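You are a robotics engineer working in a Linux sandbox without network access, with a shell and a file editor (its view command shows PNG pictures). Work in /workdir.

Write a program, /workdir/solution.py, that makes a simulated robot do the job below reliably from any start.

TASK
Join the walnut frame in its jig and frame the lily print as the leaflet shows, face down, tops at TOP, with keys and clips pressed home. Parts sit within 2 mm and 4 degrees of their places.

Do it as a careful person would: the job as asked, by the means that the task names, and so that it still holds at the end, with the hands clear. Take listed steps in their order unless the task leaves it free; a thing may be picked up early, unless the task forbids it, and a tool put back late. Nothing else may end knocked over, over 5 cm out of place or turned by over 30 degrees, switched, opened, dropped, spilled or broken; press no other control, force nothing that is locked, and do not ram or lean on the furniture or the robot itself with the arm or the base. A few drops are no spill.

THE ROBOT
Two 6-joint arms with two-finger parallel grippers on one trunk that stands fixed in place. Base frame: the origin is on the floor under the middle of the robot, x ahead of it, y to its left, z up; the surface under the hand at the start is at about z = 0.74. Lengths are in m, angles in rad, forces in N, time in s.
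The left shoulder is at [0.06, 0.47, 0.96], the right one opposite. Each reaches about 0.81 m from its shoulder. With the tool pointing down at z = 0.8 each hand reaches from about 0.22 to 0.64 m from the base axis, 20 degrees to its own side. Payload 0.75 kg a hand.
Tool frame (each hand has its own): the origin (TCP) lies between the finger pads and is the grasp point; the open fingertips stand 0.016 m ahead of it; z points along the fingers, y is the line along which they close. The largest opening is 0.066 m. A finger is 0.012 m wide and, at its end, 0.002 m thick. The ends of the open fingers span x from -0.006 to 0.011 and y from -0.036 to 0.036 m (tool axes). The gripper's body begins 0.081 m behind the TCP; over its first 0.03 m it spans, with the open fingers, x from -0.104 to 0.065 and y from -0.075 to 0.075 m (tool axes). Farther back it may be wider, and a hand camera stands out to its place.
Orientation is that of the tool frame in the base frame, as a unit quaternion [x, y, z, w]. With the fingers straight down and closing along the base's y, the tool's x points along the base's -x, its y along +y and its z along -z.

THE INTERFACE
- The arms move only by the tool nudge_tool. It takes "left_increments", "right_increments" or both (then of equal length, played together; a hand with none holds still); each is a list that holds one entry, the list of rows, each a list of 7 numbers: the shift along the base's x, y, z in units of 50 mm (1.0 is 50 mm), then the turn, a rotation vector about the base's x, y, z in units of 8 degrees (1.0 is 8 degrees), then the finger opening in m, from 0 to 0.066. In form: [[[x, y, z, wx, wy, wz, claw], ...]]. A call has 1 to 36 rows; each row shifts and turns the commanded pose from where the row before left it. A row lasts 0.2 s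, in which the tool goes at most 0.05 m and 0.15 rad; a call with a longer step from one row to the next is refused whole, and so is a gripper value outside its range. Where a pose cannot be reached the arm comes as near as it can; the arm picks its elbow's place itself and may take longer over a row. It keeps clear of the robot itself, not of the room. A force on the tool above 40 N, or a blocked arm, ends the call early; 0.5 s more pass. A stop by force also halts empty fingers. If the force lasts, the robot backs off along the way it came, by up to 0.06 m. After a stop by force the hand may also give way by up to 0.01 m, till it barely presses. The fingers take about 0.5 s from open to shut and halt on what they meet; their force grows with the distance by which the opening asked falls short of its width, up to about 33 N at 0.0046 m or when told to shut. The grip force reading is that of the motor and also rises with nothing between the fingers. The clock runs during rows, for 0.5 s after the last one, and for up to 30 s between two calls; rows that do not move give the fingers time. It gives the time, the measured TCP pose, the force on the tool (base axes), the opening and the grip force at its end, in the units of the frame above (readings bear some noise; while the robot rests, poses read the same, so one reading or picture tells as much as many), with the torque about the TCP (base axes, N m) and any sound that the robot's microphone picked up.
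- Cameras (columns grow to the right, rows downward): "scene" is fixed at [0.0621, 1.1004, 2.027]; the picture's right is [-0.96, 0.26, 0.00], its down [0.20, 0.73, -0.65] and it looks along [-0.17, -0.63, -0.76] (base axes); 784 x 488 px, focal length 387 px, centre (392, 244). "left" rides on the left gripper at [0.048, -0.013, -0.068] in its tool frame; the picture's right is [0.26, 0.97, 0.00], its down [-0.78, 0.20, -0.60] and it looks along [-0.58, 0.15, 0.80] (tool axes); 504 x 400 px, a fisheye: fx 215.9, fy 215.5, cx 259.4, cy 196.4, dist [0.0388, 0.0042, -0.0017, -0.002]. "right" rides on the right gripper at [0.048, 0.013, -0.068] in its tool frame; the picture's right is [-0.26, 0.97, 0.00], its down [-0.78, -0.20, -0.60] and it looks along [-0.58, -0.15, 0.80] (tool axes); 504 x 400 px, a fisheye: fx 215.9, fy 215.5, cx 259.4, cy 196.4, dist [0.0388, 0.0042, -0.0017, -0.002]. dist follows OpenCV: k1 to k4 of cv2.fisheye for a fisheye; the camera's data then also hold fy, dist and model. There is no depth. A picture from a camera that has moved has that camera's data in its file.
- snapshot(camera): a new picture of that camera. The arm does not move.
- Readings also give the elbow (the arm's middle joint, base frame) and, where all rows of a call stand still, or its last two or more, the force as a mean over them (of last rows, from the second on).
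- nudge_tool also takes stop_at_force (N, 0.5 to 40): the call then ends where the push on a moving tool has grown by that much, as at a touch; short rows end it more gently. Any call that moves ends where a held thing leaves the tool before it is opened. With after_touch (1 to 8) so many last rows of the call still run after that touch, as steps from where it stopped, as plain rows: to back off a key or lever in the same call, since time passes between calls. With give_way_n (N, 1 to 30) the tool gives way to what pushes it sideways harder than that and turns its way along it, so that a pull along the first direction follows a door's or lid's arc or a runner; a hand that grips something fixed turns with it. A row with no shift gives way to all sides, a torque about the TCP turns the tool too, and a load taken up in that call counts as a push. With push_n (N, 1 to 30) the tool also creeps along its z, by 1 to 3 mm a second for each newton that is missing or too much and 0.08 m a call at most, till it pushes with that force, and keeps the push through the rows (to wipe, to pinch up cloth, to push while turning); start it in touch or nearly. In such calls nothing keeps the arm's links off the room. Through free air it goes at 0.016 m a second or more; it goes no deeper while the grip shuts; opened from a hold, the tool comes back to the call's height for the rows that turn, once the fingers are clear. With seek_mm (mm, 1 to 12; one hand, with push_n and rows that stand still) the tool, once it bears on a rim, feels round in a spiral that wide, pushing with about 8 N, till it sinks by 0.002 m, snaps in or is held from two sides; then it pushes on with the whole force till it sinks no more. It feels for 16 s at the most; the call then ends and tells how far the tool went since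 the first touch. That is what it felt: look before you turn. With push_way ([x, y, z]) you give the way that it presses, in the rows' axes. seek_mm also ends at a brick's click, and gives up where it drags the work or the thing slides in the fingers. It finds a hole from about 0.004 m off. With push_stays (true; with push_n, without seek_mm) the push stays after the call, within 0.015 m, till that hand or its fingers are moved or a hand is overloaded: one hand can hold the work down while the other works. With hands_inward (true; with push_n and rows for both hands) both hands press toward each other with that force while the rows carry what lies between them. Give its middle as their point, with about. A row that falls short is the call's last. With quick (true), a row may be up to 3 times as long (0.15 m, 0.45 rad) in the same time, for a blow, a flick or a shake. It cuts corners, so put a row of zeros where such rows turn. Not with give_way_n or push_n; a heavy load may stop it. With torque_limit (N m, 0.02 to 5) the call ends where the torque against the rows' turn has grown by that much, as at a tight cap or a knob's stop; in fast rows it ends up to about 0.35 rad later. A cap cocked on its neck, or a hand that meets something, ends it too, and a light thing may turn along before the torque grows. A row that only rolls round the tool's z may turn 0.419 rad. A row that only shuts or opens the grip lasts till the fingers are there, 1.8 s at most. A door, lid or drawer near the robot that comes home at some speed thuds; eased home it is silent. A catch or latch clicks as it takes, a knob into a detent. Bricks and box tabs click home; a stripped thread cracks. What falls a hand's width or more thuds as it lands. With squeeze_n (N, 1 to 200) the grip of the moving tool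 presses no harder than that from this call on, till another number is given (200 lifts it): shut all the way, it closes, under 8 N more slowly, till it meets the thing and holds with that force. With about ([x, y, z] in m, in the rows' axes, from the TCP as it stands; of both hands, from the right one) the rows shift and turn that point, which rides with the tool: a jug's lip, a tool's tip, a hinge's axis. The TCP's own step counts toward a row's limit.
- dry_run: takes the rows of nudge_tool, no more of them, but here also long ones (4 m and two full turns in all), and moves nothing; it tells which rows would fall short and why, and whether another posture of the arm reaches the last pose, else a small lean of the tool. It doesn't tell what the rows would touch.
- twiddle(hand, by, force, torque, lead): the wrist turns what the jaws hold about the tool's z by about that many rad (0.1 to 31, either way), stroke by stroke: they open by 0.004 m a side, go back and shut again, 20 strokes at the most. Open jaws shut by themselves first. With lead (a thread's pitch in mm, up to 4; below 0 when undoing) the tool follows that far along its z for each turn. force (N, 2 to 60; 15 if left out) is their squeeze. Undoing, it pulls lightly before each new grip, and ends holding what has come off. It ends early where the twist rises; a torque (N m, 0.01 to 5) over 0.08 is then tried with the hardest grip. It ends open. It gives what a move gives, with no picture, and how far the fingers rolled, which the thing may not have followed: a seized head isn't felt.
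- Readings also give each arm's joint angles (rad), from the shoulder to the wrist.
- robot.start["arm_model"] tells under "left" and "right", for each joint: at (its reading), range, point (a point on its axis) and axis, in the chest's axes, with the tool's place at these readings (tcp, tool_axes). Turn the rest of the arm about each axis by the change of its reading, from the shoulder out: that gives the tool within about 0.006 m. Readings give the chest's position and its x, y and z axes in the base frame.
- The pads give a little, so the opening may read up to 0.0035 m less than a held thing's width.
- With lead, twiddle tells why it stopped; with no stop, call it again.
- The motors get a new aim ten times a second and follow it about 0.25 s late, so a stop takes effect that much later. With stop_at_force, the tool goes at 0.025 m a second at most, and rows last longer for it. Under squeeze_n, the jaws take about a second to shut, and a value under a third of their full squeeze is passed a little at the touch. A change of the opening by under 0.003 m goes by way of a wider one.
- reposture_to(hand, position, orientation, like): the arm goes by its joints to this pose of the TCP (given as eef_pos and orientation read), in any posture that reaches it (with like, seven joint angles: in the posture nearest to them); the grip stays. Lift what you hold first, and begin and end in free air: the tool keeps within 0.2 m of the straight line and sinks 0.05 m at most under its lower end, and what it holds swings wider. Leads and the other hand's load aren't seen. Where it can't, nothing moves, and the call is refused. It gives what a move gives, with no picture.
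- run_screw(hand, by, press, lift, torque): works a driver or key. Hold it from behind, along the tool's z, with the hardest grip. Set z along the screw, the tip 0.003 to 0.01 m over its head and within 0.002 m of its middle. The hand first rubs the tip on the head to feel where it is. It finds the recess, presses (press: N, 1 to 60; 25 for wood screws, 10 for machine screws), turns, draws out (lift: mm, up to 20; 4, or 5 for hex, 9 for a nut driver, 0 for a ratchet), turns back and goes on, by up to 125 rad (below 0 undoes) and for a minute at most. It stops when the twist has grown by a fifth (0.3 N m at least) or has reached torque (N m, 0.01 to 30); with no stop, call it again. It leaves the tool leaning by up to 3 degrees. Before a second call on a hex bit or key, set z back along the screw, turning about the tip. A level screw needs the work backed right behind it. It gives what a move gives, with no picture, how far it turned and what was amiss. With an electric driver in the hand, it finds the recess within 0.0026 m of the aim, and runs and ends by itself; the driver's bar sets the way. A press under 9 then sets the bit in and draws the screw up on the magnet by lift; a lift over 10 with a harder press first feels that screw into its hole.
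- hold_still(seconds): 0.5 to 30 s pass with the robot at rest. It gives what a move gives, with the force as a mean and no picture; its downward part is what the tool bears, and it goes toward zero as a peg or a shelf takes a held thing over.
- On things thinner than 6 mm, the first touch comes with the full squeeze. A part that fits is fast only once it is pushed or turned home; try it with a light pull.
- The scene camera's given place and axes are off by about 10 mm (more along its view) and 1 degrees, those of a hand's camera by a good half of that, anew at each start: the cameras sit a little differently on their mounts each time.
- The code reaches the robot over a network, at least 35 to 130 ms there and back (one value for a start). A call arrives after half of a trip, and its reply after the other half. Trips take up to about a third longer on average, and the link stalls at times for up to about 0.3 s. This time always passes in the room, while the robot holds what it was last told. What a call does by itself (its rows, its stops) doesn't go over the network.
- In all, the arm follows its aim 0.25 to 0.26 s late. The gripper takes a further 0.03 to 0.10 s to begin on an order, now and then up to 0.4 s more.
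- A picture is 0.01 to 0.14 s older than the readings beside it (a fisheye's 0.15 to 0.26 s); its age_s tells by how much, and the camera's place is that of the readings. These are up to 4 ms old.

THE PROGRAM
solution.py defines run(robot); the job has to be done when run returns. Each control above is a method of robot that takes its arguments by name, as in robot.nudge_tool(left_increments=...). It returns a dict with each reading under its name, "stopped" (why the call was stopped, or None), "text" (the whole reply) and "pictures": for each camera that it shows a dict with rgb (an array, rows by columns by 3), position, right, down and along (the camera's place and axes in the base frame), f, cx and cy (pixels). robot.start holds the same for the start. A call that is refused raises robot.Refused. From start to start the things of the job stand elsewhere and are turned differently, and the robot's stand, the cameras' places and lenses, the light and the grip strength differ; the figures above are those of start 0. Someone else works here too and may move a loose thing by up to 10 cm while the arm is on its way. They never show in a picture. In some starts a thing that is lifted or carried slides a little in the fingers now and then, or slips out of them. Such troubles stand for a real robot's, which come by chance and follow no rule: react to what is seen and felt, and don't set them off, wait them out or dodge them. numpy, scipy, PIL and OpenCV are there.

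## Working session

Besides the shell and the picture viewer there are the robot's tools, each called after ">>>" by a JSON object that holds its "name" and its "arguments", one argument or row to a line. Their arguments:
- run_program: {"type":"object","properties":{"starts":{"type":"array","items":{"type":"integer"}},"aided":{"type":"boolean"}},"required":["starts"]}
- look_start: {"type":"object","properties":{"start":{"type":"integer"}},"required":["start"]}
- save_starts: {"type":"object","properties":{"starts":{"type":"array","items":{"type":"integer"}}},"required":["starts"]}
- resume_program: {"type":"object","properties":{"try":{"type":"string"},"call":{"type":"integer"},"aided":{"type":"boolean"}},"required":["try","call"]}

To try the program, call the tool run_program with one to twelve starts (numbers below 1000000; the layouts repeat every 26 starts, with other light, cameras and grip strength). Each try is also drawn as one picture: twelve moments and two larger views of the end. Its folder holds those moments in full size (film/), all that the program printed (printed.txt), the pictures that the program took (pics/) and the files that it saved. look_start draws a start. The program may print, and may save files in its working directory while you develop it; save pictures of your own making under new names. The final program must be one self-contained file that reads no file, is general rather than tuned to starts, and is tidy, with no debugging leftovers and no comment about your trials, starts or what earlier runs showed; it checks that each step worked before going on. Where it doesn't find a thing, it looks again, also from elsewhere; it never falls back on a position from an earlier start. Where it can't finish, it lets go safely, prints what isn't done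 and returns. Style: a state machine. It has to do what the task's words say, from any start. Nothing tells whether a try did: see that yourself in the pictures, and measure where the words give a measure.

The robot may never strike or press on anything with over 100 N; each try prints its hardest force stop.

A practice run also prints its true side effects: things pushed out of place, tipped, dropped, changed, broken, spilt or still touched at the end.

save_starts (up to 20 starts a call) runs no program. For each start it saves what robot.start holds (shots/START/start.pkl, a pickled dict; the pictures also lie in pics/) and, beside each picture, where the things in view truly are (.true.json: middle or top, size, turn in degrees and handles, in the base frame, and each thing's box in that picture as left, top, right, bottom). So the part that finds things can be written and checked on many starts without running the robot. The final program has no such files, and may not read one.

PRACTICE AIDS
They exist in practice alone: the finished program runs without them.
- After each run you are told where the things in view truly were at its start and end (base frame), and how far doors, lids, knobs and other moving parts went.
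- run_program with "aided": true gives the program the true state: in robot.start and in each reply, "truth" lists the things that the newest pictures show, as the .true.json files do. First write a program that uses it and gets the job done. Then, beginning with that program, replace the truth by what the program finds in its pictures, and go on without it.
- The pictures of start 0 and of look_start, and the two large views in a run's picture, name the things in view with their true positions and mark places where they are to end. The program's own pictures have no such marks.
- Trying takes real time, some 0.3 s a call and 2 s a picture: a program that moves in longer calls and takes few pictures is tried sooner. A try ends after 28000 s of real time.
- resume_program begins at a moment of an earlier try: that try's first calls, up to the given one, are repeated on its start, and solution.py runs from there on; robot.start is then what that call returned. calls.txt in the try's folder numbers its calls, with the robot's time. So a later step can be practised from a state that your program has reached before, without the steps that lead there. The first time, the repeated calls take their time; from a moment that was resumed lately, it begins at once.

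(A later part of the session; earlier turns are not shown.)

```bash
cd /workdir && cat src/g_bench.py
```

```text
# --------------------------------------------------------------- the bench

def around(shape, T):
    return [Body(shape, flat(0, 0, 0, -90 * quarter) @ T) for quarter in range(4)]


# Where the parts belong, in the jig's frame. Key n joins rails n and n + 1; clip n sits in rail n.
RAIL_SEATS = around(RAIL, flat(-90.5 * MM, 0, 16 * MM, -90))
KEY_SEATS = around(KEY, flat(-91.5 * MM, 91.5 * MM, 32 * MM, 45))
SHEET_SEATS = [Body(shape, pose(Z * height * MM)) for shape, height in ((PANE, 32), (PRINT, 34.5), (BACK, 37.8))]
CLIP_SEATS = around(CLIP, flat(-94 * MM, 0, 40 * MM))
RACKED = [(seat.shape, pose((slot * MM, 0, 90.5 * MM), turn(Y, 90))) for seat, slot in zip(SHEET_SEATS, SLOTS)]

TRUNK = Shape([block(-200, 175, -650, 650, 600, 885), block(-60, 40, -50, 50, 885, 1500),
               block(-60, 170, 380, 560, 885, 1000), block(-60, 170, -560, -380, 885, 1000)], 60)
UNEXPLORED = Shape([block(200, 900, -700, 700, 0, 185)], 60)
LEAFLET_ZONE = Shape([block(225, 600, -270, 270, 0, 280)], 40)
WALL = Shape([block(-300, 600, -900, -605, 0, 800)], 60)
FLOOR = Shape([block(-900, 0, -900, 900, -740, -739)], 900)

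# Viewpoints as distance, lean, swing and roll.
CLOSE_UPS = [(0.115, 35, -25), (0.115, 35, 55), (0.115, 18, 15), (0.13, 10, 0, 90), (0.13, 10, 0, -90)]
RAIL_VIEWS = [(0.2, 20, -20, 20), (0.19, 15, 30, 40), (0.22, 25, -50, 10), (0.24, 10, 0, -30)]

Target = namedtuple("Target", "pose seat local cost")    # local: the pose relative to where the part then ends up


class Bench:
    """What is known about the things on the bench, and the looking that keeps it up to date."""

    def __init__(self, robot):
        self.arms = self.left, self.right = [Arm(robot, hand) for hand in HANDS]
        self.first_views = {arm: [View(robot.start["pictures"][arm.hand]["rgb"], arm)] for arm in self.arms}
        self.fixtures = [Body(TRUNK, pose())]
        self.unexplored = [Body(UNEXPLORED, pose(Z * TABLE))]
        self.jig = self.home = self.edge = None
        self.boards, self.loose, self.fitted, self.sockets = {}, [], {}, {}
        self.lost, self.decoys = [], []    # where parts went missing, and where sightings came to nothing
        self.loads, self.fitters = dict.fromkeys(self.arms), {}
        self.sidestep = np.zeros(2)        # degrees by which viewpoints lean and swing away from the usual ones

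    def frame(self, but=()):
        """The parts that are fitted so far."""
        return [Body(seat.shape, self.jig.pose @ at) for seat, at in self.fitted.items() if seat not in but]

    def things(self, but=None):
        jig = [self.jig, *self.frame()] if self.jig else []
        return [body for body in jig + [*self.boards.values(), *self.loose, *self.fixtures, *self.unexplored]
                if body is not but]

    def other(self, arm):
        return self.left if arm is self.right else self.right

    def grounded(self, part):
        """The part, set onto what it lies on if it was measured a little above or within that."""
        room = min([apply(part.pose, part.shape.vertices)[:, 2].min() - TABLE]
                   + [separation(*part, *body, 4 * MM) for body in self.things(part)])
        return Body(part.shape, shifted(part.pose, -room * Z if abs(room) < 3.5 * MM else 0 * Z))

    def check_hold(self, arm):
        if self.loads[arm] and arm.width < 0.3 * MM:
            self.loads[arm] = None
            self.lost.append(arm.tool[:3, 3])
            raise Setback("a part has slipped out of the fingers")

    def note_fitted(self, seat, arm):
        self.fitted[seat], self.fitters[seat], self.loads[arm] = inv(self.jig.pose) @ self.place_of(seat), arm, None

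    def seat_holding(self, part):
        """The seat in whose hole a key or clip stands, if there is one."""
        for seat in KEY_SEATS + CLIP_SEATS:
            off = inv(self.place_of(seat)) @ part.pose
            if seat.shape is part.shape and norm(off[:3, 3] * (1, 1, 1.4)) < 7 * MM and abs(off[2, 2]) > 0.97:
                return seat
        return None

    def askew(self, part, seat):
        return part.shape is CLIP and abs(heading(inv(self.place_of(seat)) @ part.pose)) > 3.3

    def nearer_arm(self, point):
        return self.left if point[1] > self.home[1, 3] + 0.12 else self.right

    # Getting about

    def travel(self, arm, T):
        self.check_hold(arm)
        other = self.other(arm)
        path = route(arm, T, self.things() + hand_at(other.tool, other.width, self.loads[other]), self.loads[arm])
        if path is not None:
            arm.follow(path, 0.15 if self.loads[arm] else 0.22)
        return path is not None

    def park(self, arm):
        T = pose((0.3, 0.44 * arm.side, TABLE + 0.27), DOWN)
        if not self.loads[arm] and gap(arm.tool, T)[0] > 0.06 and not self.travel(arm, T):
            raise Setback("the %s arm finds no way back" % arm.hand)

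    def go(self, arm, T):
        self.park(self.other(arm))
        arm.reset_aim()
        if not self.travel(arm, T):
            raise Setback("the %s arm finds no way" % arm.hand)

    def view(self, arm, target, distance, lean, swing=0, roll=0, but=None):
        """A picture of a point from about the wished viewpoint; None if the hand finds no place there."""
        self.park(self.other(arm))
        obstacles = self.things()
        if not any(self.loads.values()):
            lean, swing = self.sidestep + (lean, swing)
        screens = [body for body in self.things(but) if body.shape in (PRINT, BACK) and norm(body.middle - target) > 0.1]
        options = sorted(product((0, 1, 2, 4), (0, 1, -1, 2, -2, 3), (0, -1, 1, -2, 2)), key=norm)
        poses = (viewpoint(arm, target, distance + 0.015 * farther, lean + 8 * steeper, swing + 12 * aside, roll)
                 for farther, steeper, aside in options)

        def suits(T):
            eye = apply(T, arm.mount[:3, 3])
            return (arm.strain(T) < 1.3 and clearance(T, arm.opening, obstacles, self.loads[arm]) > 0.012
                    and forearm_room(arm, arm.joints_for(T), obstacles) > 0
                    and not (but and any(shape.hides(apply(inv(at), eye), apply(inv(at), [target])) for shape, at in screens)))

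        return arm.look() if any(self.travel(arm, T) for T in islice(filter(suits, poses), 3)) else None

    def views(self, arm, target, wishes, but=None, enough=3):
        views = list(islice(filter(None, (self.view(arm, target, *wish, but=but) for wish in wishes)), enough))
        if not views:
            raise Setback("the %s hand cannot get a look" % arm.hand)
        return views

    # Getting to know the place

    def calibrate(self, arm):
        """Finds the jig, and uses it as a gauge for the arm and its camera."""
        self.park(arm)
        self.first_views[arm].append(arm.look())
        middle, calibration, views = self.jig.pose[:3, 3] if self.jig else np.array([0.5, 0, TABLE]), None, []
        for swing, roll in ((0, -35), (0, 35), (20, 0), (-20, -70)):
            view = self.views(arm, middle, [(0.4, 25, swing * arm.side, roll * arm.side)])[0]
            calibration = calibration or Calibration(arm, self.first_views[arm] + [view])
            view.locate()
            fit = find_jig(view, middle)
            if fit.score > 0.55:
                break
        else:
            raise Setback("the jig is not to be seen")
        calibration.add(view, fit, None)
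        calibration.solve()
        jig = calibration.places[0]
        self.unexplored = [Body(Shape([block(-250, 250, -600, 150, 0, 55), block(-50, 250, 190, 600, 0, 185)], 60), jig),
                           Body(LEAFLET_ZONE, jig)]
        for wish in ((0.3, 35, 35, 80), (0.22, 30, 0, 110), (0.2, 55), (0.18, 30), (0.22, 30, 0, -110),
                     (0.3, 35, -35, -80), (0.36, 35)):
            view = self.view(arm, jig[:3, 3], *wish)
            if view:
                fit = max((refit(JIG, T, [view], spread(20, 20, 5, 5), good=0.6)
                           for T in (jig, align_slab(view, JIG, jig))), key=lambda fit: fit.score)
                if fit.score > 0.5:
                    calibration.add(view, fit, 0)
                    calibration.solve()
                    jig = calibration.places[0]
                    views.append(view)
        if len(views) < 4:
            raise Setback("the jig was not seen well enough")
        for view in views:
            view.locate()
        jig = top_side(views, jig)
        if self.jig:
            arm.base = self.jig.pose @ inv(jig) @ arm.base
        else:
            self.jig, self.home, self.edge = Body(JIG, jig), jig, bench_edge(views, jig)
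            self.fixtures += [Body(zone, pose(jig[:3, 3])) for zone in (LEAFLET_ZONE, WALL)]

    def off_limits(self):
        return [self.jig, Body(FLOOR, pose(X * (self.edge + 0.005))), *self.fixtures]

    def survey_right(self):
        x, y = self.home[:2, 3]
        views = [self.view(self.right, np.array([x, y - aside, TABLE]), *wish) for aside, *wish in
                 ((0.24, 0.36, 15, -20), (0.43, 0.36, 15), (0.44, 0.28, 10, 0, 90), (0.24, 0.28, 15, 0, 100))]
        views = [view for view in views if view]
        tray = find_board(TRAY, views, np.array([x, y - 0.3]), self.off_limits())
        if tray.score > 0.45:
            self.boards[TRAY] = Body(TRAY, tray.pose)
        return views

    def survey_left(self):
        x, y = self.home[:2, 3]
        views = [self.view(self.left, np.array([x + ahead, y + aside, TABLE]), *wish) for ahead, aside, *wish in
                 ((0.04, 0.31, 0.34, 15, 0, 90), (-0.12, 0.22, 0.3, 10, 20), (-0.12, 0.4, 0.3, 10, 10),
                  (-0.1, 0.31, 0.24, 35, 20), (0.04, 0.31, 0.34, 15, 0, -90))]
        views = [view for view in views if view]
        racked = [sheet for sheet, seat in zip(RACKED, SHEET_SEATS) if seat not in self.fitted]
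        board = find_board(BOARD, views, np.array([x, y + 0.3]), self.off_limits(), racked[-2:])
        if board.score < 0.4:
            raise Setback("the sheet board is not to be seen")
        self.boards[BOARD] = Body(BOARD, board.pose)
        self.loose = [body for body in self.loose if body.shape not in SHEETS]
        self.loose += [Body(shape, board.pose @ at) for shape, at in racked]
        return views

    def survey_spot(self, point):
        return self.views(self.nearer_arm(point), np.r_[point[:2], TABLE],
                          [(0.3, 15, -30, 20), (0.3, 15, 30, 60), (0.26, 35, 10)])

    def note_parts(self, shape, views):
        """Adds the parts of one kind that the views show: as loose ones, or as fitted ones that are yet to be checked."""
        if shape is RAIL:
            middle = np.mean([view.on_level(view.lens.centre - (0, 90), TABLE) for view in views], axis=0)
            found = find_rails(views, middle, self.off_limits()[1:] + self.frame())
        else:
            x, y = self.home[:2, 3]
            spots = find_spots(shape, views, lambda p: self.edge < p[0] < x + 0.22 and abs(p[1] - y) < 0.6)
            found = [Body(shape, pose(spot - shape.middle)) for spot in spots]
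            for seat, spot in product(KEY_SEATS if shape is KEY else CLIP_SEATS, spots):
                if seat in self.sockets and norm(apply(self.place_of(seat), Z * shape.high[2]) - spot) < 0.014:
                    self.note_fitted(seat, views[0].arm)
        known = [body for body in self.frame() + self.loose if body.shape is shape]
        found = [body for body in found if all(norm(body.middle - other.middle) > 0.015 for other in known)]
        found.sort(key=lambda body: sum(norm(body.middle - decoy) < 0.02 for decoy in self.decoys))
        self.loose += found[:max(4 - len(known), 0)]

    # Looking closely

    def study(self, arm, part):
        """Measures a loose part's pose with the camera of the arm that is to take it."""
        if part.shape is RAIL:
            views = self.views(arm, part.middle, RAIL_VIEWS, part, 3 if self.sidestep.any() else 2)
            fit = fit_rail(part.pose, views)
            found = fit.score > 0.45
        elif part.shape in SHEETS:
            return self.track_board(self.views(arm, self.boards[BOARD].middle, [(0.3, 20, 0, 60)]))
        else:
            views = self.views(arm, part.middle, CLOSE_UPS, part)
            fit = found = find_small_part(part.shape, views, part.middle)
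        if not found:
            self.forget(part)
            raise Setback("a part is not where it was")
        part.pose = fit.pose

    def forget(self, part):
        self.loose.remove(part)
        self.decoys.append(part.middle)
        self.lost.append(part.middle)

    def track_board(self, views):
        """Measures the sheet board's pose; the sheets in its slots go with it."""
        board, sheets = self.boards[BOARD], [body for body in self.loose if body.shape in SHEETS]
        fit = refit(BOARD, levelled(board.pose, TABLE), views, spread(10, 1, 0.1, 3),
                    [body for body in sheets if body.shape is not PANE])
        if fit.score < 0.3:
            self.loose = [body for body in self.loose if body not in sheets]
            raise Setback("the sheet board is not where it was")
        for body in sheets + [board]:
            body.pose = fit.pose @ inv(board.pose) @ body.pose

    def hiders(self, view):
        load = self.loads[view.arm]
        return [Body(load.shape, view.tool @ load.pose)] if load and load.shape is not PANE else []

    def track_socket(self, view, seat):
        """Measures where the hole for a key or clip is."""
        fit = refit(SOCKETS[seat.shape], self.jig.pose @ seat.pose, [view], spread(3, 1e-3, 1e-3, 0.2), self.hiders(view),
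                    good=0.6, nudges=rings(2.5))
        self.sockets[seat] = inv(self.jig.pose) @ fit.pose if fit.score > 0.3 else seat.pose

    def track_jig(self, views, least=0.3):
        """Measures the jig's pose as it is seen from these views; once the rails are in, by the frame."""
        hiders = [body for view in views for body in self.hiders(view)]
        if RAIL_SEATS[-1] in self.fitted:
            shape, hiders = FRAME, hiders + [self.jig, *self.frame(RAIL_SEATS + KEY_SEATS + SHEET_SEATS[:1])]
        else:
            shape, hiders = JIG, hiders + self.frame()
        for good in (0.5, 0):    # only a good fit is believed away from where the jig was
            fit = refit(shape, levelled(self.jig.pose, TABLE), views, spread(10, 0.1, 1e-3, 4), hiders, good)
            if fit.score > good:
                break
        if fit.score < least:
            raise Setback("the jig is not where it was")
        self.jig.pose = fit.pose

    def find_jig_again(self):
        """Looks for the jig from above, in case it has been moved."""
        views = self.views(self.right, self.jig.middle, [(0.3, 25, 0, 35)])
        try:
            self.track_jig(views, 0.5)
        except Setback:
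            fit = find_jig(views[0], self.jig.middle)
            turns = [levelled(fit.pose, TABLE) @ flat(0, 0, 0, degrees) for degrees in (0, 90, 180, 270)]
            if fit.score > 0.3:
                self.jig.pose = min(turns, key=lambda T: gap(T, self.jig.pose)[1])
            self.track_jig(views)

    def check_rail(self, arm, seat):
        """Tells whether a rail lies flat in its place, as seen from near or else from above the whole jig."""
        jig = self.jig.pose
        for target, wish in ((self.place_of(seat)[:3, 3], (0.2, 25)), (self.jig.middle, (0.26, 25, 0, 35))):
            views, self.jig.pose = self.views(arm, target, [wish]), jig
            with suppress(Setback):
                self.track_jig(views)
            place = self.place_of(seat)
            fit = Fit(RAIL, place, views, spread(3, 1e-3, 1e-3, 1), (4, 3, 2, 1.5, 1.5), [self.jig, *self.frame([seat])], RAIL.tint)
            if fit.score > 0.42 and gap(fit.pose, place)[0] < 4 * MM:
                return True
        return False

    def check_key(self, arm, seat):
        """Tells whether a key stands or lies in its socket."""
        view = self.views(arm, self.place_of(seat)[:3, 3], [(0.13, 25)])[0]
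        self.track_jig([view])
        return max(view.overlap(stub, self.place_of(seat) @ pose((x, y, 0))) for stub in KEY_STUBS
                   for x, y in [(0, 0)] + arc(0, 0, 1.5 * MM, range(0, 360, 60))) > 0.7

    def check_clip(self, arm, seat):
        """Tells whether a clip stands in its hole with its tongue straight inward."""
        clip = Body(CLIP, self.place_of(seat))
        views = self.views(arm, clip.middle, CLOSE_UPS, clip)
        self.track_jig(views)
        fit = find_small_part(CLIP, views, clip.middle)
        clip = fit and Body(CLIP, fit.pose)
        return clip and self.seat_holding(clip) is seat and not self.askew(clip, seat)

    def track_load(self, arm, view):
        """Measures how a part sits in the fingers, in which it may have slid and turned."""
        self.check_hold(arm)
        load, axes = self.loads[arm], view.tool[:3, :3]
        shape, guess = load.shape, view.tool @ load.pose

        def fits(slides, pitch, mm, degrees, reaches):
            return [Fit(shape, nudged(guess, np.r_[axes @ (x, 0, z) * MM, by * axes[:, 1]]), [view],
                        np.r_[np.multiply(mm, MM), np.radians(degrees)], reaches, tint=shape.tint, axes=view.tool)
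                    for x, z in slides for by in (0, -pitch, pitch)]

        def small_fit():
            best = max(fits(product((0, -4, 4), (0, 3.5)), 0.3, (1.5, 0.15, 0.5), (0.2, 2, 0.2), (5, 4, 3, 2, 1.5)),
                       key=lambda fit: view.overlap(shape, fit.pose) + 0.3 * fit.score - np.dot(gap(fit.pose, guess), (20, 0.002)))
            best.score = view.overlap(shape, best.pose)
            return best

        if shape is RAIL:
            fit = max(fits(((0, 0), (0, 4), (-4, 0), (4, 2), (0, 9), (-8, 2), (8, 2)), 0.15, (2, 0.3, 1), (0.05, 6, 1),
                           (7, 5, 4, 3, 2, 1.5, 1.5)), key=lambda fit: fit.score - 8 * gap(fit.pose, guess)[0])
        else:
            fit = despite_glare(small_fit, shape, [view], apply(guess, shape.middle), 0.78)
        if fit.score < (0.3 if shape is RAIL else 0.4):
            raise Setback("a part is not in the fingers as it should be")
        load.pose = inv(view.tool) @ fit.pose

    def watch_sheet(self, arm, empty):
        """Measures how a sheet sits in the fingers, by what it has changed in the other hand's picture."""
        view, load = empty.arm.look(), self.loads[arm]
        view.compare(empty)
        guess = arm.tool @ load.pose
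        slides = [difference(shifted(turned_about(guess, arm.tool[:3, 3], turn(guess[:3, 2], degrees)), down * guess[:3, 0]), guess)
                  for down in (0, 0.008) for degrees in (4, -4, 0, 8, -8, 13, -13)]
        fit = refit(load.shape, guess, [view], spread(10, 4, 3, 8), good=0.66, nudges=slides, axes=guess)
        if fit.score < 0.45:
            raise Setback("a sheet is not in the fingers as it should be")
        load.pose = inv(arm.tool) @ fit.pose

    def place_of(self, seat):
        return self.jig.pose @ self.sockets.get(seat, seat.pose)
```

```bash
cd /workdir && cat src/h_job.py
```

```text
# ----------------------------------------------------------------- the job

SEATS = RAIL_SEATS + KEY_SEATS + SHEET_SEATS + CLIP_SEATS
PLUG_DEPTH = 7 * MM    # to which the fingers put a key or clip into its hole
STAND_ANGLE = 55       # at which they stand a sheet in the frame


def far_edge(shape):
    return np.array([shape.high[0], 0, shape.low[2]])


# The poses, in the frame of its seat, in which the fingers let go of a part.
RELEASES = {
    RAIL: [pose(0.7 * MM * Z)],
    KEY: [flat(0, 0, 16 * MM - PLUG_DEPTH, spin) for spin in (0, 180)],
    CLIP: [pose()],
    **{shape: [shifted(turned_about(pose(), far_edge(shape), turn(Y, STAND_ANGLE)), -5.5 * MM * X)] for shape in SHEETS},
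}

# The ways in which a part can rest on a level surface, each with the number of turns that set it upright.
RESTS = {
    RAIL: [(turn(X, 0), 0), (turn(X, 90), 1), (turn(X, -90), 1)],
    KEY: [(turn(X, 0), 0), (turn(X, 90), 1), (turn(X, -90), 1), (turn(X, 180), 2), (turn(Y, 90), 2), (turn(Y, -90), 2)],
    CLIP: [(turn(Y, 17), 0), (turn(X, 100), 1), (turn(X, -100), 1), (turn(X, 180), 2)],
}


class Job(Bench):
    """The handling of the parts."""

    def __init__(self, robot):
        super().__init__(robot)
        self.snapped, self.board_drawn, self.dead_ends = {}, False, 0

    def seat_targets(self, shape):
        seats = [seat for seat in SEATS if seat.shape is shape and seat not in self.fitted]
        return [Target(self.place_of(seat) @ release, seat, release, 0)
                for seat in (seats[:1] if shape is RAIL else seats) for release in RELEASES[shape]]

    def rest_targets(self, part, turns_left):
        """Poses on the jig, and for a rail also on its board, in which a part can be set down for a new hold.

        A rail that lies on its side is stood on an edge, from which it tips onto its face."""
        floor = self.jig.pose @ pose(Z * (40 if SHEET_SEATS[-1] in self.fitted else 23.3) * MM)
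        others = [body for body in self.frame(SHEET_SEATS) + self.loose if body is not part]
        spots = [(floor, 0, 0)]
        if part.shape is not RAIL:
            spots += [(floor, x, y) for x, y in arc(0, 0, 0.035, (90, 180, 270))]
        elif TRAY in self.boards:
            spots += product([self.boards[TRAY].pose @ pose(Z * TRAY.high[2])], (0, -0.05), (0.08, 0.04, 0, -0.04, -0.08))
        local, side = pose(), np.sign(part.pose[2, 1])
        if part.shape is RAIL and abs(part.pose[2, 1]) > 0.8 and not turns_left:
            local = turned_about(local, -side * RAIL.high[1] * Y, turn(X, 42 * side))
        for (R, turns), (floor, x, y), degrees in product(RESTS[part.shape], spots, range(0, 360, 15)):
            if turns == turns_left:
                T = pose(rotation=turn(Z, degrees) @ R) @ pose(-part.shape.middle)
                T = floor @ shifted(T, (x, y, -apply(T, part.shape.vertices)[:, 2].min()))
                if all(separation(part.shape, T, *body, 0.015) >= 0.015 for body in others):
                    yield Target(T @ local, None, local, 5 * np.hypot(x, y))

    def aim_of(self, target):
        """Where a target is by the latest look."""
        return self.place_of(target.seat) @ target.local if target.seat else target.pose

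    def plan(self, part):
        """The next move for a part: to its seat, or else to a rest from which it is nearer to that; None if there is none."""
        shape, obstacles, hole = part.shape, self.things(part), self.seat_holding(part)
        seats = [target for target in self.seat_targets(shape) if hole in (None, target.seat)]

        def holds(body, turns_left):
            grasps = [grasp for grasp in FITTING_GRASPS[shape] + TURNING_GRASPS[shape] if shape is RAIL
                      or any(R[2] @ grasp.tool[:3, 2] < -0.5 for R, count in RESTS[shape] if count == turns_left)]
            return list(pickups(self.arms, body, grasps, obstacles))

        def to_seat(body):
            return next(moves(list(pickups(self.arms, body, FITTING_GRASPS[shape], obstacles)), seats, obstacles), None)

        lying = part if shape in SHEETS else self.grounded(part)
        direct = to_seat(lying)
        if shape in SHEETS or hole or (direct and direct.cost < (8 if shape is RAIL else 5.5)):
            return direct
        turns = max(RESTS[shape], key=lambda rest: rest[0][2] @ part.pose[2, :3])[1]
        for turns_left in sorted({0, max(turns - 1, 0), turns}):
            options, tried = [direct] if direct else [], []
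            for move in islice(moves(holds(lying, turns_left), list(self.rest_targets(part, turns_left)), obstacles), 400):
                if len(tried) < 12 and not any(gap(move.target.pose, T)[1] < 20 for T in tried):
                    tried.append(move.target.pose)
                    rested = Body(shape, move.target.pose @ inv(move.target.local))
                    onward = holds(rested, turns_left - 1) if turns_left else [to_seat(rested)]
                    options += [move._replace(cost=0.5 * move.cost + step.cost + 2) for step in onward if step]
            if options:
                return min(options, key=lambda move: move.cost)
        return None

    def rake(self, arm, part):
        """Draws a part that offers no hold into the open, with the fingertips on it."""
        obstacles = self.things(part)

        def room(by):
            return sum(max(separation(part.shape, shifted(part.pose, share * by + 3 * MM * Z), *body, 0.15), 0) ** 0.25
                       for share in (0.5, 1) for body in obstacles)

        by = max((np.array([x, y, 0]) for x, y in arc(0, 0, 0.02, range(0, 360, 30))), key=room)
        corners = apply(part.pose, part.shape.vertices)
        top = corners[corners[:, 2] > corners[:, 2].max() - 0.1 * part.shape.radius - MM].mean(axis=0)
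        self.touch(arm, top, 2.5)
        arm.drag(by)
        arm.rise(0.03)
        part.pose = shifted(part.pose, 0.7 * by)

    def grip(self, part, move):
        arm, grasp = move.arm, move.grasp
        arm.opening = move.opening
        self.go(arm, backed(part.pose @ move.approach, 0.03))
        if part.shape in SHEETS:
            self.track_board([arm.look()])
        else:
            views = [arm.look()]
            fit = despite_glare(lambda: refit(part.shape, part.pose, views, spread(1, 0.6, 0.5, 1.5), good=0.4),
                                part.shape, views, part.middle, 0.55)
            if fit.score < 0.3 or gap(fit.pose, part.pose)[0] > 6 * MM:
                raise Setback("a part has been moved")
            part.pose = fit.pose
        T = part.pose @ move.approach
        near = backed(T, 0.02 if grasp.width < 4 * MM or part.shape is RAIL else 0.014)
        arm.line(near)
        arm.settle(near, (move.opening - grasp.width) / 5, 4 * MM)
        arm.line(T, speed=0.03)
        arm.settle(T, 0.7 * MM + grasp.width / 30, 1.2 * MM)
        arm.set_opening(0)
        if not max(grasp.width - 4 * MM, 0.3 * MM) < arm.width < grasp.width + 2 * MM:
            arm.set_opening(move.opening)
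            arm.line(backed(T, 0.03))
            raise Setback("the fingers did not close on a part as expected")
        self.loose.remove(part)
        # The pads centre the part between them and turn its faces flat against theirs.
        held = inv(arm.tool) @ part.pose
        point = apply(held, apply(grasp.tool, TIP))
        held = turned_about(held, point, rot(np.cross(held[:3, :3] @ grasp.tool[:3, 1], Y)))
        self.loads[arm] = Body(part.shape, shifted(held, -point[1] * Y))

    def let_go(self, arm):
        """Opens the fingers and draws them back."""
        arm.set_opening(min(arm.width + 0.01, WIDE_OPEN))
        arm.line(shifted(backed(arm.tool, 0.015), 0.015 * Z))

    def leave(self, arm, tipping=pose()):
        """Leaves the load lying loose where it is."""
        load, self.loads[arm] = self.loads[arm], None
        self.loose.insert(0, Body(load.shape, arm.tool @ load.pose @ tipping))
        self.let_go(arm)

    def lookout(self, arm, target, height):
        """A tool pose with the load over its target, drawn aside so far that it hides no hole from the camera."""
        load = self.loads[arm]
        T = shifted(self.aim_of(target) @ inv(load.pose), height * Z)
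        if target.seat and load.shape in SOCKETS:
            hole = apply(self.place_of(target.seat), SOCKETS[load.shape].vertices)
            for _ in range(8):
                eye = apply(T, arm.mount[:3, 3])
                if any(shape.hides(apply(inv(at), eye), apply(inv(at), hole), 2 * MM).any()
                       for shape, at in hand_at(T, arm.width, load) if shape is not PALM):
                    T = shifted(T, -6 * MM * unit(T[:3, 0] * (1, 1, 0)))
        return T

    def hover(self, arm, target, *heights):
        """Brings the load over a target and measures both; gives the tool pose that puts it there."""
        views = []
        for height in heights:
            T = self.lookout(arm, target, height)
            if gap(arm.tool, T)[0] < 0.06 and gap(arm.tool, T)[1] < 25 and arm.straight([arm.tool, T]):
                arm.line(T)
            else:
                self.go(arm, T)
            views.append(arm.look())
            self.check_hold(arm)
            if target.seat:
                self.track_load(arm, views[-1])
                self.track_jig(views)
            else:
                with suppress(Setback):    # some of the holds for turning a part hide it
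                    self.track_load(arm, views[-1])
        if target.seat in KEY_SEATS + CLIP_SEATS:
            self.track_socket(views[-1], target.seat)
        T = self.aim_of(target) @ inv(self.loads[arm].pose)
        if clearance(shifted(T, 2.5 * MM * Z), arm.width, self.things(), limit=MM) < 0 or not arm.straight([arm.tool, T]):
            raise Setback("a part has slid too far in the fingers")
        return T

    def misfit(self, arm, target):
        """The held part's pose in the frame of its target, by a new look."""
        self.track_load(arm, arm.look())
        return inv(self.aim_of(target)) @ arm.tool @ self.loads[arm].pose

    def set_down(self, arm, target):
        T = self.hover(arm, target, 0.04)
        arm.line(T, speed=0.03)
        arm.settle(T, 3 * MM, MM)
        self.leave(arm, inv(target.local))

    def lower_rail(self, arm, target):
        """Comes down outside the neighbours' mitres, closes up to them over the fences and sinks between these."""
        along = across = 0
        for _ in range(4):
            T = self.hover(arm, target, 0.08, 0.035)
            for out, up in ((5, 19), (0.5, 18), (0.3, 0)):
                stop = shifted(T, self.place_of(target.seat)[:3, :3] @ (along, across - out, up) * MM)
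                arm.line(stop, speed=0.03)
                if arm.tool[2, 3] < stop[2, 3] + 5 * MM:
                    arm.settle(stop, (0.7 + 0.3 * out) * MM)
            ends = apply(self.misfit(arm, target), [(-0.1, 0, 0), (0.1, 0, 0)])[:, 2]
            if ends.max() < 6 * MM:
                return
            along += np.clip((ends[0] - ends[1]) / (3 * MM), -1.7, 1.7)
            across += 1.5 if ends.min() > 9.5 * MM else -1.5 if ends.min() > 4 * MM else 0
            arm.rise(0.04)
        raise Setback("a rail does not sink into the jig")

    def seat_rail(self, arm, target):
        """Lays a rail into the jig; the first one also serves to draw the jig within good reach."""
        self.lower_rail(arm, target)
        pull = np.minimum((max(0.42, self.edge + 0.112), -0.045, np.inf) - self.jig.pose[:3, 3], 0)
        if any(separation(JIG, shifted(self.jig.pose, pull), *body, 4 * MM) < 4 * MM for body in self.things(self.jig)):
            pull[1] = 0
        if not self.fitted and norm(pull) > 0.015:
            arm.drag(MM * Z + pull)
            self.jig.pose = shifted(self.jig.pose, pull)
            arm.line(shifted(arm.tool, 2 * MM * X), shifted(arm.tool, 2 * MM * X + 0.04 * Z))
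            self.lower_rail(arm, target)
        self.note_fitted(target.seat, arm)
        self.let_go(arm)

    def plug(self, arm, target):
        """Sets a key or clip into its hole, feeling round for it if need be."""
        load = self.loads[arm]
        for radius, first in ((1.1 * MM, 0), (1.3 * MM, 60), (2.2 * MM, 30)):
            T = self.hover(arm, target, 0.027)
            T = shifted(T, -T[:3, 2] * (1.5, 1.5, 0) * MM)    # leaning fingers slide ahead as they press
            above, snaps = shifted(T, (PLUG_DEPTH + 2 * MM) * Z), arm.snaps
            arm.line(shifted(above, 5 * MM * Z), above, speed=0.03)
            arm.settle(above, 0.7 * MM, point=apply(load.pose, Z * load.shape.low[2]))
            if arm.feel_in(T, [(0, 0)] + arc(0, 0, radius, range(first, 360, 120 if radius < 2 * MM else 60)), 3.4 * MM):
                break
            arm.rise(0.01)
        else:
            raise Setback("a part does not find its hole")
        self.note_fitted(target.seat, arm)
        if arm.snaps == snaps:
            arm.push(*((shifted(arm.tool, -0.01 * Z), 12) if load.shape is CLIP else (shifted(arm.tool, -2 * MM * Z), 4)))
        self.snapped[target.seat] = arm.snaps > snaps
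        arm.relax()
        self.let_go(arm)

    def straighten(self, arm, seat):
        """Turns the gripped clip in its hole till its tongue points inward."""
        clip = arm.tool @ self.loads[arm].pose
        self.note_fitted(seat, arm)
        turns = np.linspace(0, heading(inv(clip) @ self.place_of(seat)), 7)
        arm.line(*[turned_about(arm.tool, clip[:3, 3], turn(Z, degrees)) for degrees in turns[1:]], speed=0.03)
        self.let_go(arm)

    def stand_sheet(self, arm, target):
        """Stands a sheet on its far edge in the frame: one corner first, which then slides up to its rail."""
        load, watcher = self.loads[arm], self.other(arm)
        watcher.opening = WIDE_OPEN
        self.views(watcher, apply(self.jig.pose, (0.04, -0.02, 0.04)), [(0.27, 35, 55, -20)])
        watcher.play([watcher.aim])
        empty = watcher.look()
        self.track_jig([empty])
        seat = self.place_of(target.seat)
        ahead, aside = seat[:3, 0], seat[:3, 1] * arm.side
        corner = apply(seat, far_edge(load.shape)) + load.shape.high[1] * aside
        standing = shifted(self.aim_of(target), -MM * Z)
        canted = shifted(turned_about(standing, corner, turn(np.cross(Z, aside), 4)), Z * (TABLE + 0.036 - corner[2]))

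        def holding(T, by):
            return shifted(T, by * MM) @ inv(load.pose)

        arm.reset_aim()
        if not self.travel(arm, holding(canted, 35 * Z)):
            raise Setback("the %s arm finds no way" % arm.hand)
        self.watch_sheet(arm, empty)
        arm.line(holding(canted, 13 * Z - 4 * aside), speed=0.03)
        self.watch_sheet(arm, empty)
        arm.line(holding(canted, -4 * aside), speed=0.03)
        arm.line(holding(canted, 4 * aside), holding(standing, 4 * aside), speed=0.02)
        arm.line(holding(standing, 5 * ahead), speed=0.02)

    def lay_sheet(self, arm, target):
        """Lets a standing sheet down on the lower finger, and slips that out from under it."""
        self.stand_sheet(arm, target)
        shape, seat, T = self.loads[arm].shape, self.place_of(target.seat), arm.tool
        self.note_fitted(target.seat, arm)
        arm.set_opening(0.05)
        fingertip = TIP - np.sign(T[2, 1]) * 0.025 * Y
        steep = pose(rotation=tool_axes(seat[:3, :3] @ (0.28, -0.36 * arm.side, -0.9), T[:3, 1]))
        stops = []
        for share in np.linspace(0, 1, 7):
            R = between(T, steep, share)[:3, :3]
            leaning = turned_about(pose(), far_edge(shape), turn(Y, 10 + (STAND_ANGLE - 22) * (1 - share)))
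            stops.append(pose(apply(seat @ leaning, far_edge(shape) * (-1, 1, 1)) - R @ (fingertip - 0.015 * Z), R))
        low = shifted(stops[-1], Z * (TABLE + 0.046 - apply(stops[-1], fingertip)[2]))
        arm.line(*stops[:-1], low, speed=0.05)
        arm.line(shifted(low, -0.018 * seat[:3, 0]), speed=0.008)
        arm.rise(0.04)

    def touch(self, arm, point, force):
        """Presses the shut fingertips on what lies at about a point; gives the height at which they meet it."""
        def stance(lean):
            R = viewpoint(arm, point, 0, lean, 0, 90)[:3, :3]
            return pose(point - R @ TIP + Z * 1.8 * MM * np.sin(np.radians(lean)), R)

        T = min(map(stance, range(0, 50, 5)), key=lambda T: effort(arm, shifted(T, 0.02 * Z)))
        above = shifted(T, 0.016 * Z)
        if arm.opening or gap(arm.tool, above)[0] > 0.2:
            arm.opening = 0
            self.go(arm, shifted(above, 0.015 * Z))
        arm.line(shifted(arm.tool, Z * max(above[2, 3] - arm.tool[2, 3], 0)), above, speed=0.1)
        arm.push(shifted(T, -0.012 * Z), force, stride=5 * MM)
        return arm.tool[2, 3] - T[2, 3]

    def bed_sheet(self, seat):
        """Feels whether a sheet lies flat in the frame, and slides it toward its low side till it does."""
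        arm, corners = self.right, np.array([(-1, 1, 0), (1, -1, 0), (1, 1, 0), (-1, -1, 0)])
        for attempt in range(8):
            T = self.place_of(seat)
            heights = []
            for corner in corners:
                heights.append(self.touch(arm, apply(T, 0.055 * corner + Z * seat.shape.high[2]), 3))
                if len(heights) == 2 and max(heights) < 2 * MM:
                    return arm.rise(0.03)
            slope = np.array(heights) @ corners
            downhill = unit(-slope if norm(slope) > 2.5 * MM else corners[(attempt + 1) % 4])
            self.touch(arm, apply(T, 0.035 * downhill + Z * seat.shape.high[2]), 2.5)
            arm.drag(T[:3, :3] @ downhill * 0.008)
            arm.rise(0.03)
        raise Setback("a sheet does not sink into the frame")

    def press_home(self, arm, seat):
        """Presses on a key or clip in its hole; tells whether it has snapped in or lies as low as it should."""
        snaps = arm.snaps
        proud = self.touch(arm, apply(self.place_of(seat), Z * seat.shape.high[2]), 16)
        self.snapped[seat] = arm.snaps > snaps
        arm.rise(0.03)
        return -4 * MM < proud < (4 if arm.snaps > snaps else 1) * MM

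    def secure(self, seat):
        """Makes sure of a part that has been put in; one that is not right counts as loose again."""
        if seat.shape in SHEETS:
            return self.bed_sheet(seat)
        arm = self.fitters[seat]
        arm.opening = WIDE_OPEN
        check = {RAIL: self.check_rail, KEY: self.check_key, CLIP: self.check_clip}[seat.shape]
        if not (check(arm, seat) and (seat.shape is RAIL or self.snapped.get(seat) or self.press_home(arm, seat))):
            self.loose.insert(0, Body(seat.shape, self.jig.pose @ self.fitted.pop(seat)))
            raise Setback("a part is not home")

    def draw_board(self):
        """Draws the sheet board a little nearer by the ribs of its first slot, with all that is on it."""
        arm, board = self.left, self.boards[BOARD]
        move = min(pickups([arm], board, RIB_GRASPS, self.things(board)), key=lambda move: move.cost, default=None)
        if not move:
            raise Setback("there is no way to take hold of the sheet board")
        arm.opening, T = move.opening, board.pose @ move.approach
        self.go(arm, backed(T, 0.04))
        arm.line(T, speed=0.04)
        arm.set_opening(0)
        start, self.board_drawn = arm.tool, True
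        arm.drag(-0.04 * X)
        for body in [board] + [body for body in self.loose if separation(*body, *board, 4 * MM) < 4 * MM]:
            body.pose = shifted(body.pose, (arm.tool - start)[:3, 3] * (1, 1, 0))
        arm.relax()
        arm.set_opening(move.opening)
        arm.rise(0.04)

    def push_jig_back(self):
        """Pushes the jig toward where it stood, with the open fingers on its near edge."""
        arm, jig = self.right, self.jig.pose
        distance = (self.home - jig)[0, 3]
        arm.opening = WIDE_OPEN
        R = jig[:3, :3] @ DOWN
        T = pose(apply(jig, (JIG.low[0] - 0.016, 0, 6 * MM)) - R @ TIP, R)
        self.go(arm, shifted(T, 0.06 * Z))
        arm.line(T)
        arm.push(shifted(T, (distance + 0.008) * X), 20, X, stride=8 * MM)
        arm.line(shifted(arm.tool, -0.008 * X), shifted(arm.tool, 0.07 * Z - 0.008 * X))
        self.jig.pose = shifted(jig, distance * X)

    def make_way(self, arm, part):
        """A part that offers no hold is measured once more, then doubted and sought anew, then raked free."""
        self.dead_ends += 1
        if part.shape not in SHEETS and self.dead_ends % 3 == 2:
            self.forget(part)
        elif part.shape not in SHEETS and self.dead_ends % 3 == 0:
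            self.rake(arm, part)

    def fetch(self, part):
        """Measures a loose part, picks it up and gives its target; one that is found standing in its hole stays there."""
        arm = self.nearer_arm(part.middle)
        for _ in range(2):
            arm.opening = WIDE_OPEN
            self.study(arm, part)
            seat = self.seat_holding(part)
            if seat and (seat in self.fitted or not self.askew(part, seat)):
                self.loose.remove(part)
                return self.note_fitted(seat, arm)
            move = self.plan(part)
            if not move:
                self.make_way(arm, part)
                raise Setback("there is no way to take hold of a part")
            if move.arm is arm:
                break
            arm = move.arm
        self.grip(part, move)
        if seat:
            return self.straighten(arm, seat)
        arm.rise(0.04)
        return move.target

    def new_target(self, arm, seats):
        """Where the part can go as it sits in the fingers now: to one of the seats, or else to a rest on the jig."""
        load = self.loads[arm]
        hold = Move(0, arm, Grasp(inv(load.pose), arm.width, 0), None, None, None)
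        choices = [seats] + [list(self.rest_targets(load, turns)) for turns in range(3)]
        return next((move.target for targets in choices for move in moves([hold], targets, self.things())), None)

    def put_down(self, arm):
        """Lowers the load onto whatever is under it, and lets go."""
        T = arm.tool
        while (clearance(shifted(T, -0.01 * Z), arm.width, self.things(), self.loads[arm]) > 0
               and arm.straight([T, shifted(T, -0.01 * Z)])):
            T = shifted(T, -0.004 * Z)
        arm.line(T)
        arm.push(shifted(T, -0.02 * Z), 2)
        self.leave(arm)
```

```bash
cd /workdir && for s in 19 15 17 22; do echo == $s; awk '/CHECKPOINT 15/{p=1} p' runs/033_start$s/log.txt | cut -c1-200; done
```

```text
== 19
1442 c792 v163 CHECKPOINT 15 792
1444 c794 v164   f166 track_jig FRAME 0.52 422 [-0.8 -0.3 -0.1|-0.0 0.0 -0.5]
1463 c808 v165   f167 track_jig FRAME 0.15 461 [-1.8 -0.8 -0.0|-0.0 -0.0 0.4]
1463 c808 v165   f168 track_jig FRAME 0.15 461 [-1.8 -0.8 -0.0|-0.0 -0.0 0.4]
1463 c808 v165 SETBACK the jig is not where it was ['track_jig', 'find_jig_again', 'return_jig']
1463 c808 v165   f172 track_jig FRAME 0.55 235 [-6.7 1.0 -0.1|-0.0 0.0 -0.2]
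1483 c821 v166   f173 track_jig FRAME 0.13 532 [-8.2 -0.4 0.0|0.0 -0.0 -0.2]
1483 c821 v166   f174 track_jig FRAME 0.1 472 [-1.3 1.0 -0.1|-0.0 -0.0 0.2]
1483 c821 v166 SETBACK the jig is not where it was ['track_jig', 'find_jig_again', 'return_jig']
1483 c821 v166   f178 track_jig FRAME 0.61 232 [-5.8 1.0 -0.1|-0.0 0.0 -0.1]
1504 c833 v166 END 15
== 15
1541 c852 v182 CHECKPOINT 15 852
1545 c854 v183   f183 track_jig FRAME 0.5 461 [-0.7 -2.6 -0.2|-0.0 0.0 -0.3]
1545 c854 v183   f184 track_jig FRAME 0.5 461 [-0.7 -2.6 -0.2|-0.0 0.0 -0.3]
1545 c854 v183 SETBACK the jig is not where it was ['track_jig', 'find_jig_again', 'return_jig']
1545 c854 v183   f188 track_jig FRAME 0.5 453 [-3.7 -0.5 -0.2|-0.0 0.0 0.0]
1545 c854 v183   f189 track_jig FRAME 0.5 453 [-3.7 -0.5 -0.2|-0.0 0.0 0.0]
1571 c874 v184   f190 track_jig FRAME 0.49 466 [0.5 -2.0 -0.2|-0.0 0.0 -0.2]
1571 c874 v184   f191 track_jig FRAME 0.49 466 [0.5 -2.0 -0.2|-0.0 0.0 -0.2]
1571 c874 v184 SETBACK the jig is not where it was ['track_jig', 'find_jig_again', 'return_jig']
1571 c874 v184   f195 track_jig FRAME 0.52 467 [-4.4 0.3 -0.2|-0.0 0.0 0.2]
1576 c875 v184 END 15
== 17
1671 c939 v199 CHECKPOINT 15 939
1674 c941 v200   f182 track_jig FRAME 0.68 487 [0.3 0.1 -0.1|-0.0 -0.0 0.0]
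1693 c955 v201   f183 track_jig FRAME 0.18 566 [-13.5 -5.9 -0.0|-0.0 -0.0 -0.5]
1693 c955 v201   f184 track_jig FRAME 0.12 538 [1.5 -6.9 -0.0|-0.0 -0.0 -1.1]
1693 c955 v201 SETBACK the jig is not where it was ['track_jig', 'find_jig_again', 'return_jig']
1693 c955 v201   f188 track_jig FRAME 0.56 291 [6.3 -2.6 -0.1|-0.0 0.0 0.4]
1723 c979 v202   f189 track_jig FRAME 0.66 487 [0.1 -2.0 -0.2|-0.0 0.0 -1.1]
1726 c980 v202 END 15
== 22
1660 c923 v178 CHECKPOINT 15 923
1663 c925 v179   f176 track_jig FRAME 0.55 459 [0.5 0.4 -0.2|-0.0 0.0 -0.1]
1692 c949 v180   f177 track_jig FRAME 0.48 439 [0.6 -1.8 -0.2|-0.0 0.0 0.1]
1692 c949 v180   f178 track_jig FRAME 0.48 439 [0.6 -1.8 -0.2|-0.0 0.0 0.1]
1692 c949 v180 SETBACK the jig is not where it was ['track_jig', 'find_jig_again', 'return_jig']
1692 c949 v180   f182 track_jig FRAME 0.52 440 [-4.7 -0.7 -0.1|-0.0 0.0 0.1]
1697 c950 v180 END 15
```

```bash
cd /workdir && cat src/d_arm.py | sed -n 1,215p
```

```text
# -------------------------------------------------------------------- arms

class Setback(Exception):
    """A step did not work out; it may be tried again."""


class Arm:
    """One arm and its camera. Poses are true ones, joint angles are as the motors read them."""

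    GIVE = np.array([14, 2.8, 2.1, 8, 6, 20]) * 1e-3         # rad by which a joint yields to 1 N m
    FRICTION = np.array([2, 6, 3, 2.5, 3, 2.5]) * 1e-3       # rad by which a joint trails its aim
    BINDING = np.array([0, 1.25, 1.5, 0, 0, 0]) * 1e-3       # and so much more per N m
    STICKING = np.array([1.6, 1.1, 1, 0.8, 0.8, 0.8])        # times that lead start a joint from rest
    ROW_TIME, ROW_SHIFT, ROW_TURN = 0.2, 0.048, 8.3

    def __init__(self, robot, hand):
        self.robot, self.hand = robot, hand
        self.model = Kinematics(hand, robot.start)
        self.side = -self.model.side
        self.offsets, self.flex, self.base = np.zeros(6), np.zeros(6), pose()
        self.cast, self.snaps = np.zeros(3, np.float32), 0
        self.take(robot.start)
        self.opening = WIDE_OPEN
        picture = robot.start["pictures"][hand]
        self.lens = Lens(picture)
        self.mount = inv(self.model.forward(self.joints)) @ pose(picture["position"],
                                                                 tool_axes(picture["along"], picture["down"]))
        self.aim = self.model.forward(self.at_ease(self.joints))

    def take(self, reply):
        self.reply = reply
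        self.listen(reply)
        self.width = reply[self.hand + "_grip_width"]
        self.force = np.array(reply.get(self.hand + "_mean force", reply[self.hand + "_contact_force"]))
        # The tool's position reads more finely than the joints do.
        coarse = np.delete(reply[self.hand + "_joint angles"], 2)
        missing = reply[self.hand + "_eef_pos"] - self.model.forward(coarse)[:3, 3]
        J = self.model.jacobian(coarse)[:3]
        self.joints = coarse + J.T @ np.linalg.solve(J @ J.T + 0.002 * np.eye(3), missing)

    def listen(self, reply):
        self.snaps += any("heard" in line and ("snap" in line or "click" in line) for line in reply["text"].split("\n"))

    @property
    def tool(self):
        return self.tool_at(self.joints)

    def tool_at(self, joints):
        return self.base @ self.model.forward(joints + self.offsets + self.flex * self.model.loads(joints))

    def joints_for(self, T):
        """Joint angles for a tool pose; None where the arm cannot work in it."""
        true = self.model.inverse(inv(self.base) @ T)
        if true is None:
            return None
        q = true - self.offsets
        q = q - self.flex * self.model.loads(q)
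        within = (q > self.model.limits[:, 0] + 0.05) & (q < self.model.limits[:, 1] - 0.05)
        return q if within.all() and q[2] > 0.42 and q[4] > 0.3 else None

    def strain(self, T):
        """How awkward a pose is: 0 in the middle of the arm's range, 1 near its end."""
        q = self.joints_for(T)
        if q is None:
            return np.inf
        room = np.minimum(q - self.model.limits[:, 0], self.model.limits[:, 1] - q).min()
        return max((1.05 - q[2]) / 0.45, (0.8 - q[4]) / 0.35, (0.5 - room) / 0.32, 0) ** 2

    def at_ease(self, joints):
        """The aim at which the joints rest at these angles without straining against friction."""
        return joints - self.GIVE * self.model.loads(joints)

    def friction(self, joints):
        return self.FRICTION + self.BINDING * np.abs(self.model.loads(joints))

    def play(self, aims):
        """Sends the tool's aim through these poses, a row or more for each."""
        rows = []
        for aim in aims:
            distance, degrees = gap(self.aim, aim)
            count = int(max(distance / self.ROW_SHIFT, degrees / self.ROW_TURN)) + 1
            step = difference(aim, self.aim) / count / np.repeat([0.05, np.radians(8)], 3)
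            rows += [step.tolist() + [float(self.opening)]] * count
            self.aim = aim
        for first in range(0, len(rows), 36):
            self.take(self.robot.nudge_tool(**{self.hand + "_increments": [rows[first:first + 36]]}))
            if self.reply["stopped"] or "stopped in row" in self.reply["text"] or "out of reach" in self.reply["text"]:
                self.aim = self.model.forward(self.at_ease(self.joints))
                raise Setback("the %s arm was stopped on its way" % self.hand)

    def relax(self):
        """Takes the strain out of the joints."""
        self.play([self.model.forward(self.at_ease(self.joints))])

    def reset_aim(self):
        """In free air: tells the arm its aim outright, after calls that have moved it by themselves."""
        self.aim = self.model.forward(self.at_ease(self.joints))
        self.take(self.robot.reposture_to(hand=self.hand, position=self.aim[:3, 3].tolist(),
                                          orientation=Rotation.from_matrix(self.aim[:3, :3]).as_quat().tolist(),
                                          like=np.insert(self.joints, 2, 0).tolist()))

    def follow(self, path, speed):
        """Runs along a dense list of joint angles, leading each joint by what its friction takes."""
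        path = np.array(path)
        poses = [self.model.forward(q) for q in path]
        steps = np.array([gap(a, b) for a, b in zip(poses, poses[1:])])
        turns = np.maximum(np.radians(steps[:, 1]), 0.7 * np.abs(np.diff(path, axis=0)).max(axis=1))
        clock = np.r_[0, np.cumsum(np.maximum(steps[:, 0] / speed, turns / min(0.65, 6 * speed)) + 1e-9)]
        count = int(clock[-1] / self.ROW_TIME) + 3
        pace = np.minimum(np.minimum(np.arange(count) + 1, (count - np.arange(count) - 0.5) * 0.8), 2)
        times = np.cumsum(pace) / pace.sum() * clock[-1]
        lead, last, aims = np.zeros(6), path[0], []
        for q in np.array([np.interp(times, clock, joint) for joint in path.T]).T:
            lead, last = np.clip(lead + (q - last) / 0.002, -1, 1), q
            aims.append(self.model.forward(self.at_ease(q) + lead * self.friction(q)))
        self.play(aims + [aims[-1], self.model.forward(self.at_ease(path[-1]))])

    def straight(self, poses):
        """Joint angles along straight lines through the poses; None where the arm cannot follow."""
        path = [self.joints_for(poses[0])]
        for A, B in zip(poses, poses[1:]):
            distance, degrees = gap(A, B)
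            count = int(max(distance / 0.01, degrees / 4)) + 1
            path += [self.joints_for(between(A, B, (n + 1) / count)) for n in range(count)]
        path = path[1:] if path[0] is None else path
        if any(q is None for q in path) or np.abs(np.diff(path, axis=0)).max(initial=0) > 0.6:
            return None
        return path

    def line(self, *poses, speed=0.06):
        path = self.straight([self.tool, *poses])
        if path is None:
            raise Setback("the %s arm cannot reach that far" % self.hand)
        self.follow([self.joints] + path, speed)

    def rise(self, height):
        """Lifts the tool, drawing it toward the shoulder where the reach is short."""
        inward = unit((self.model.shoulder - self.tool[:3, 3]) * (1, 1, 0))
        stops = [shifted(self.tool, height * (Z + slant * inward)) for slant in (0, 0.3, 1)]
        self.line(next((T for T in stops if self.straight([self.tool, T])), stops[0]))

    def lead(self, goal):
        """What has to be added to the aim for the joints to get to the goal despite their friction."""
        return self.STICKING * self.friction(goal) * np.clip((goal - self.joints) / 0.0015, -1, 1)

    def jog(self, T, trim, press=0):
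        """Takes a small step to pose T, bearing down with a force on the way; the trim is added to the aim."""
        goal = self.joints_for(T)
        if goal is not None:
            ease = self.at_ease(goal)
            driven = ease + self.lead(goal) - press * self.GIVE * self.model.jacobian(goal)[2]
            self.play([shifted(self.model.forward(q), trim) for q in (driven, driven, ease)])

    def settle(self, T, across=0.7 * MM, up=1.5 * MM, point=TIP):
        """Works a point of the tool onto its place at pose T, in small corrections."""
        trim = np.zeros(3)
        for attempt in range(7):
            error = apply(T, point) - apply(self.tool, point)
            if max(norm(error[:2]) / across, abs(error[2]) / up) < 1 + 0.1 * attempt:
                break
            trim = np.clip(trim + 0.35 * error * (attempt > 0), -3 * MM, 3 * MM)
            self.jog(T, trim)

    def push(self, T, force, way=-Z, stride=4 * MM):
        """Advances along a way to pose T against a resistance of up to about a force, or till something snaps in."""
        strain, left, snaps = 0, (T - self.tool)[:3, 3] @ way, self.snaps
        for step in range(30):
            before, wished = left, max(left - stride, 0)
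            goal = self.joints_for(shifted(T, -wished * way))
            if goal is None or left < stride / 5 or self.snaps > snaps:
                break
            levers = way @ self.model.jacobian(goal)[:3]
            aim = self.model.forward(self.at_ease(goal) + self.lead(goal) + strain * self.GIVE * levers)
            self.play([between(self.aim, aim, 0.7), aim])
            left = (T - self.tool)[:3, 3] @ way
            strain = np.clip(strain + (left - wished) / (self.GIVE @ levers ** 2), 0, force)
            if step and strain == force and before - left < MM:
                break

    def feel_in(self, T, offsets, depth):
        """Dabs lightly at one offset from pose T after another; tells whether the tool sank to within a depth of T."""
        trim, snaps = np.zeros(3), self.snaps

        def step(offset, up, press):
            height = (self.tool - T)[2, 3]
            aim = shifted(T, (*offset, height + up))
            self.jog(aim, trim, press)
            trim[:2] = np.clip(trim[:2] + 0.25 * (aim - self.tool)[:2, 3], -1.5 * MM, 1.5 * MM)
            return height - (self.tool - T)[2, 3]

        for number, offset in enumerate(offsets):
            if number:
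                step(offset, 1.5 * MM, 0)
            stalls = 0
            while stalls < 3:
                stalls += step(offset, -2 * MM, 0.5 + 1.2 * stalls) < 0.7 * MM
                if (self.tool - T)[2, 3] < depth or self.snaps > snaps:
                    return True
        return False

    def drag(self, by):
        """Shifts the tool against a resistance, each step making up for what the last one fell short."""
        start, count = self.tool[:3, 3], int(norm(by) / 0.02) + 1
        for share in [*np.arange(1, count + 1) / count, 1]:
            step = start + share * by - self.tool[:3, 3]
            self.play([shifted(self.aim, step * n / 4) for n in (1, 2, 3, 4)])

    def set_opening(self, opening):
        self.opening = opening
        self.play([self.aim] * (int(abs(opening - self.width) / 0.03) + 1))

    def look(self):
        reply = self.robot.snapshot(camera=self.hand)
```

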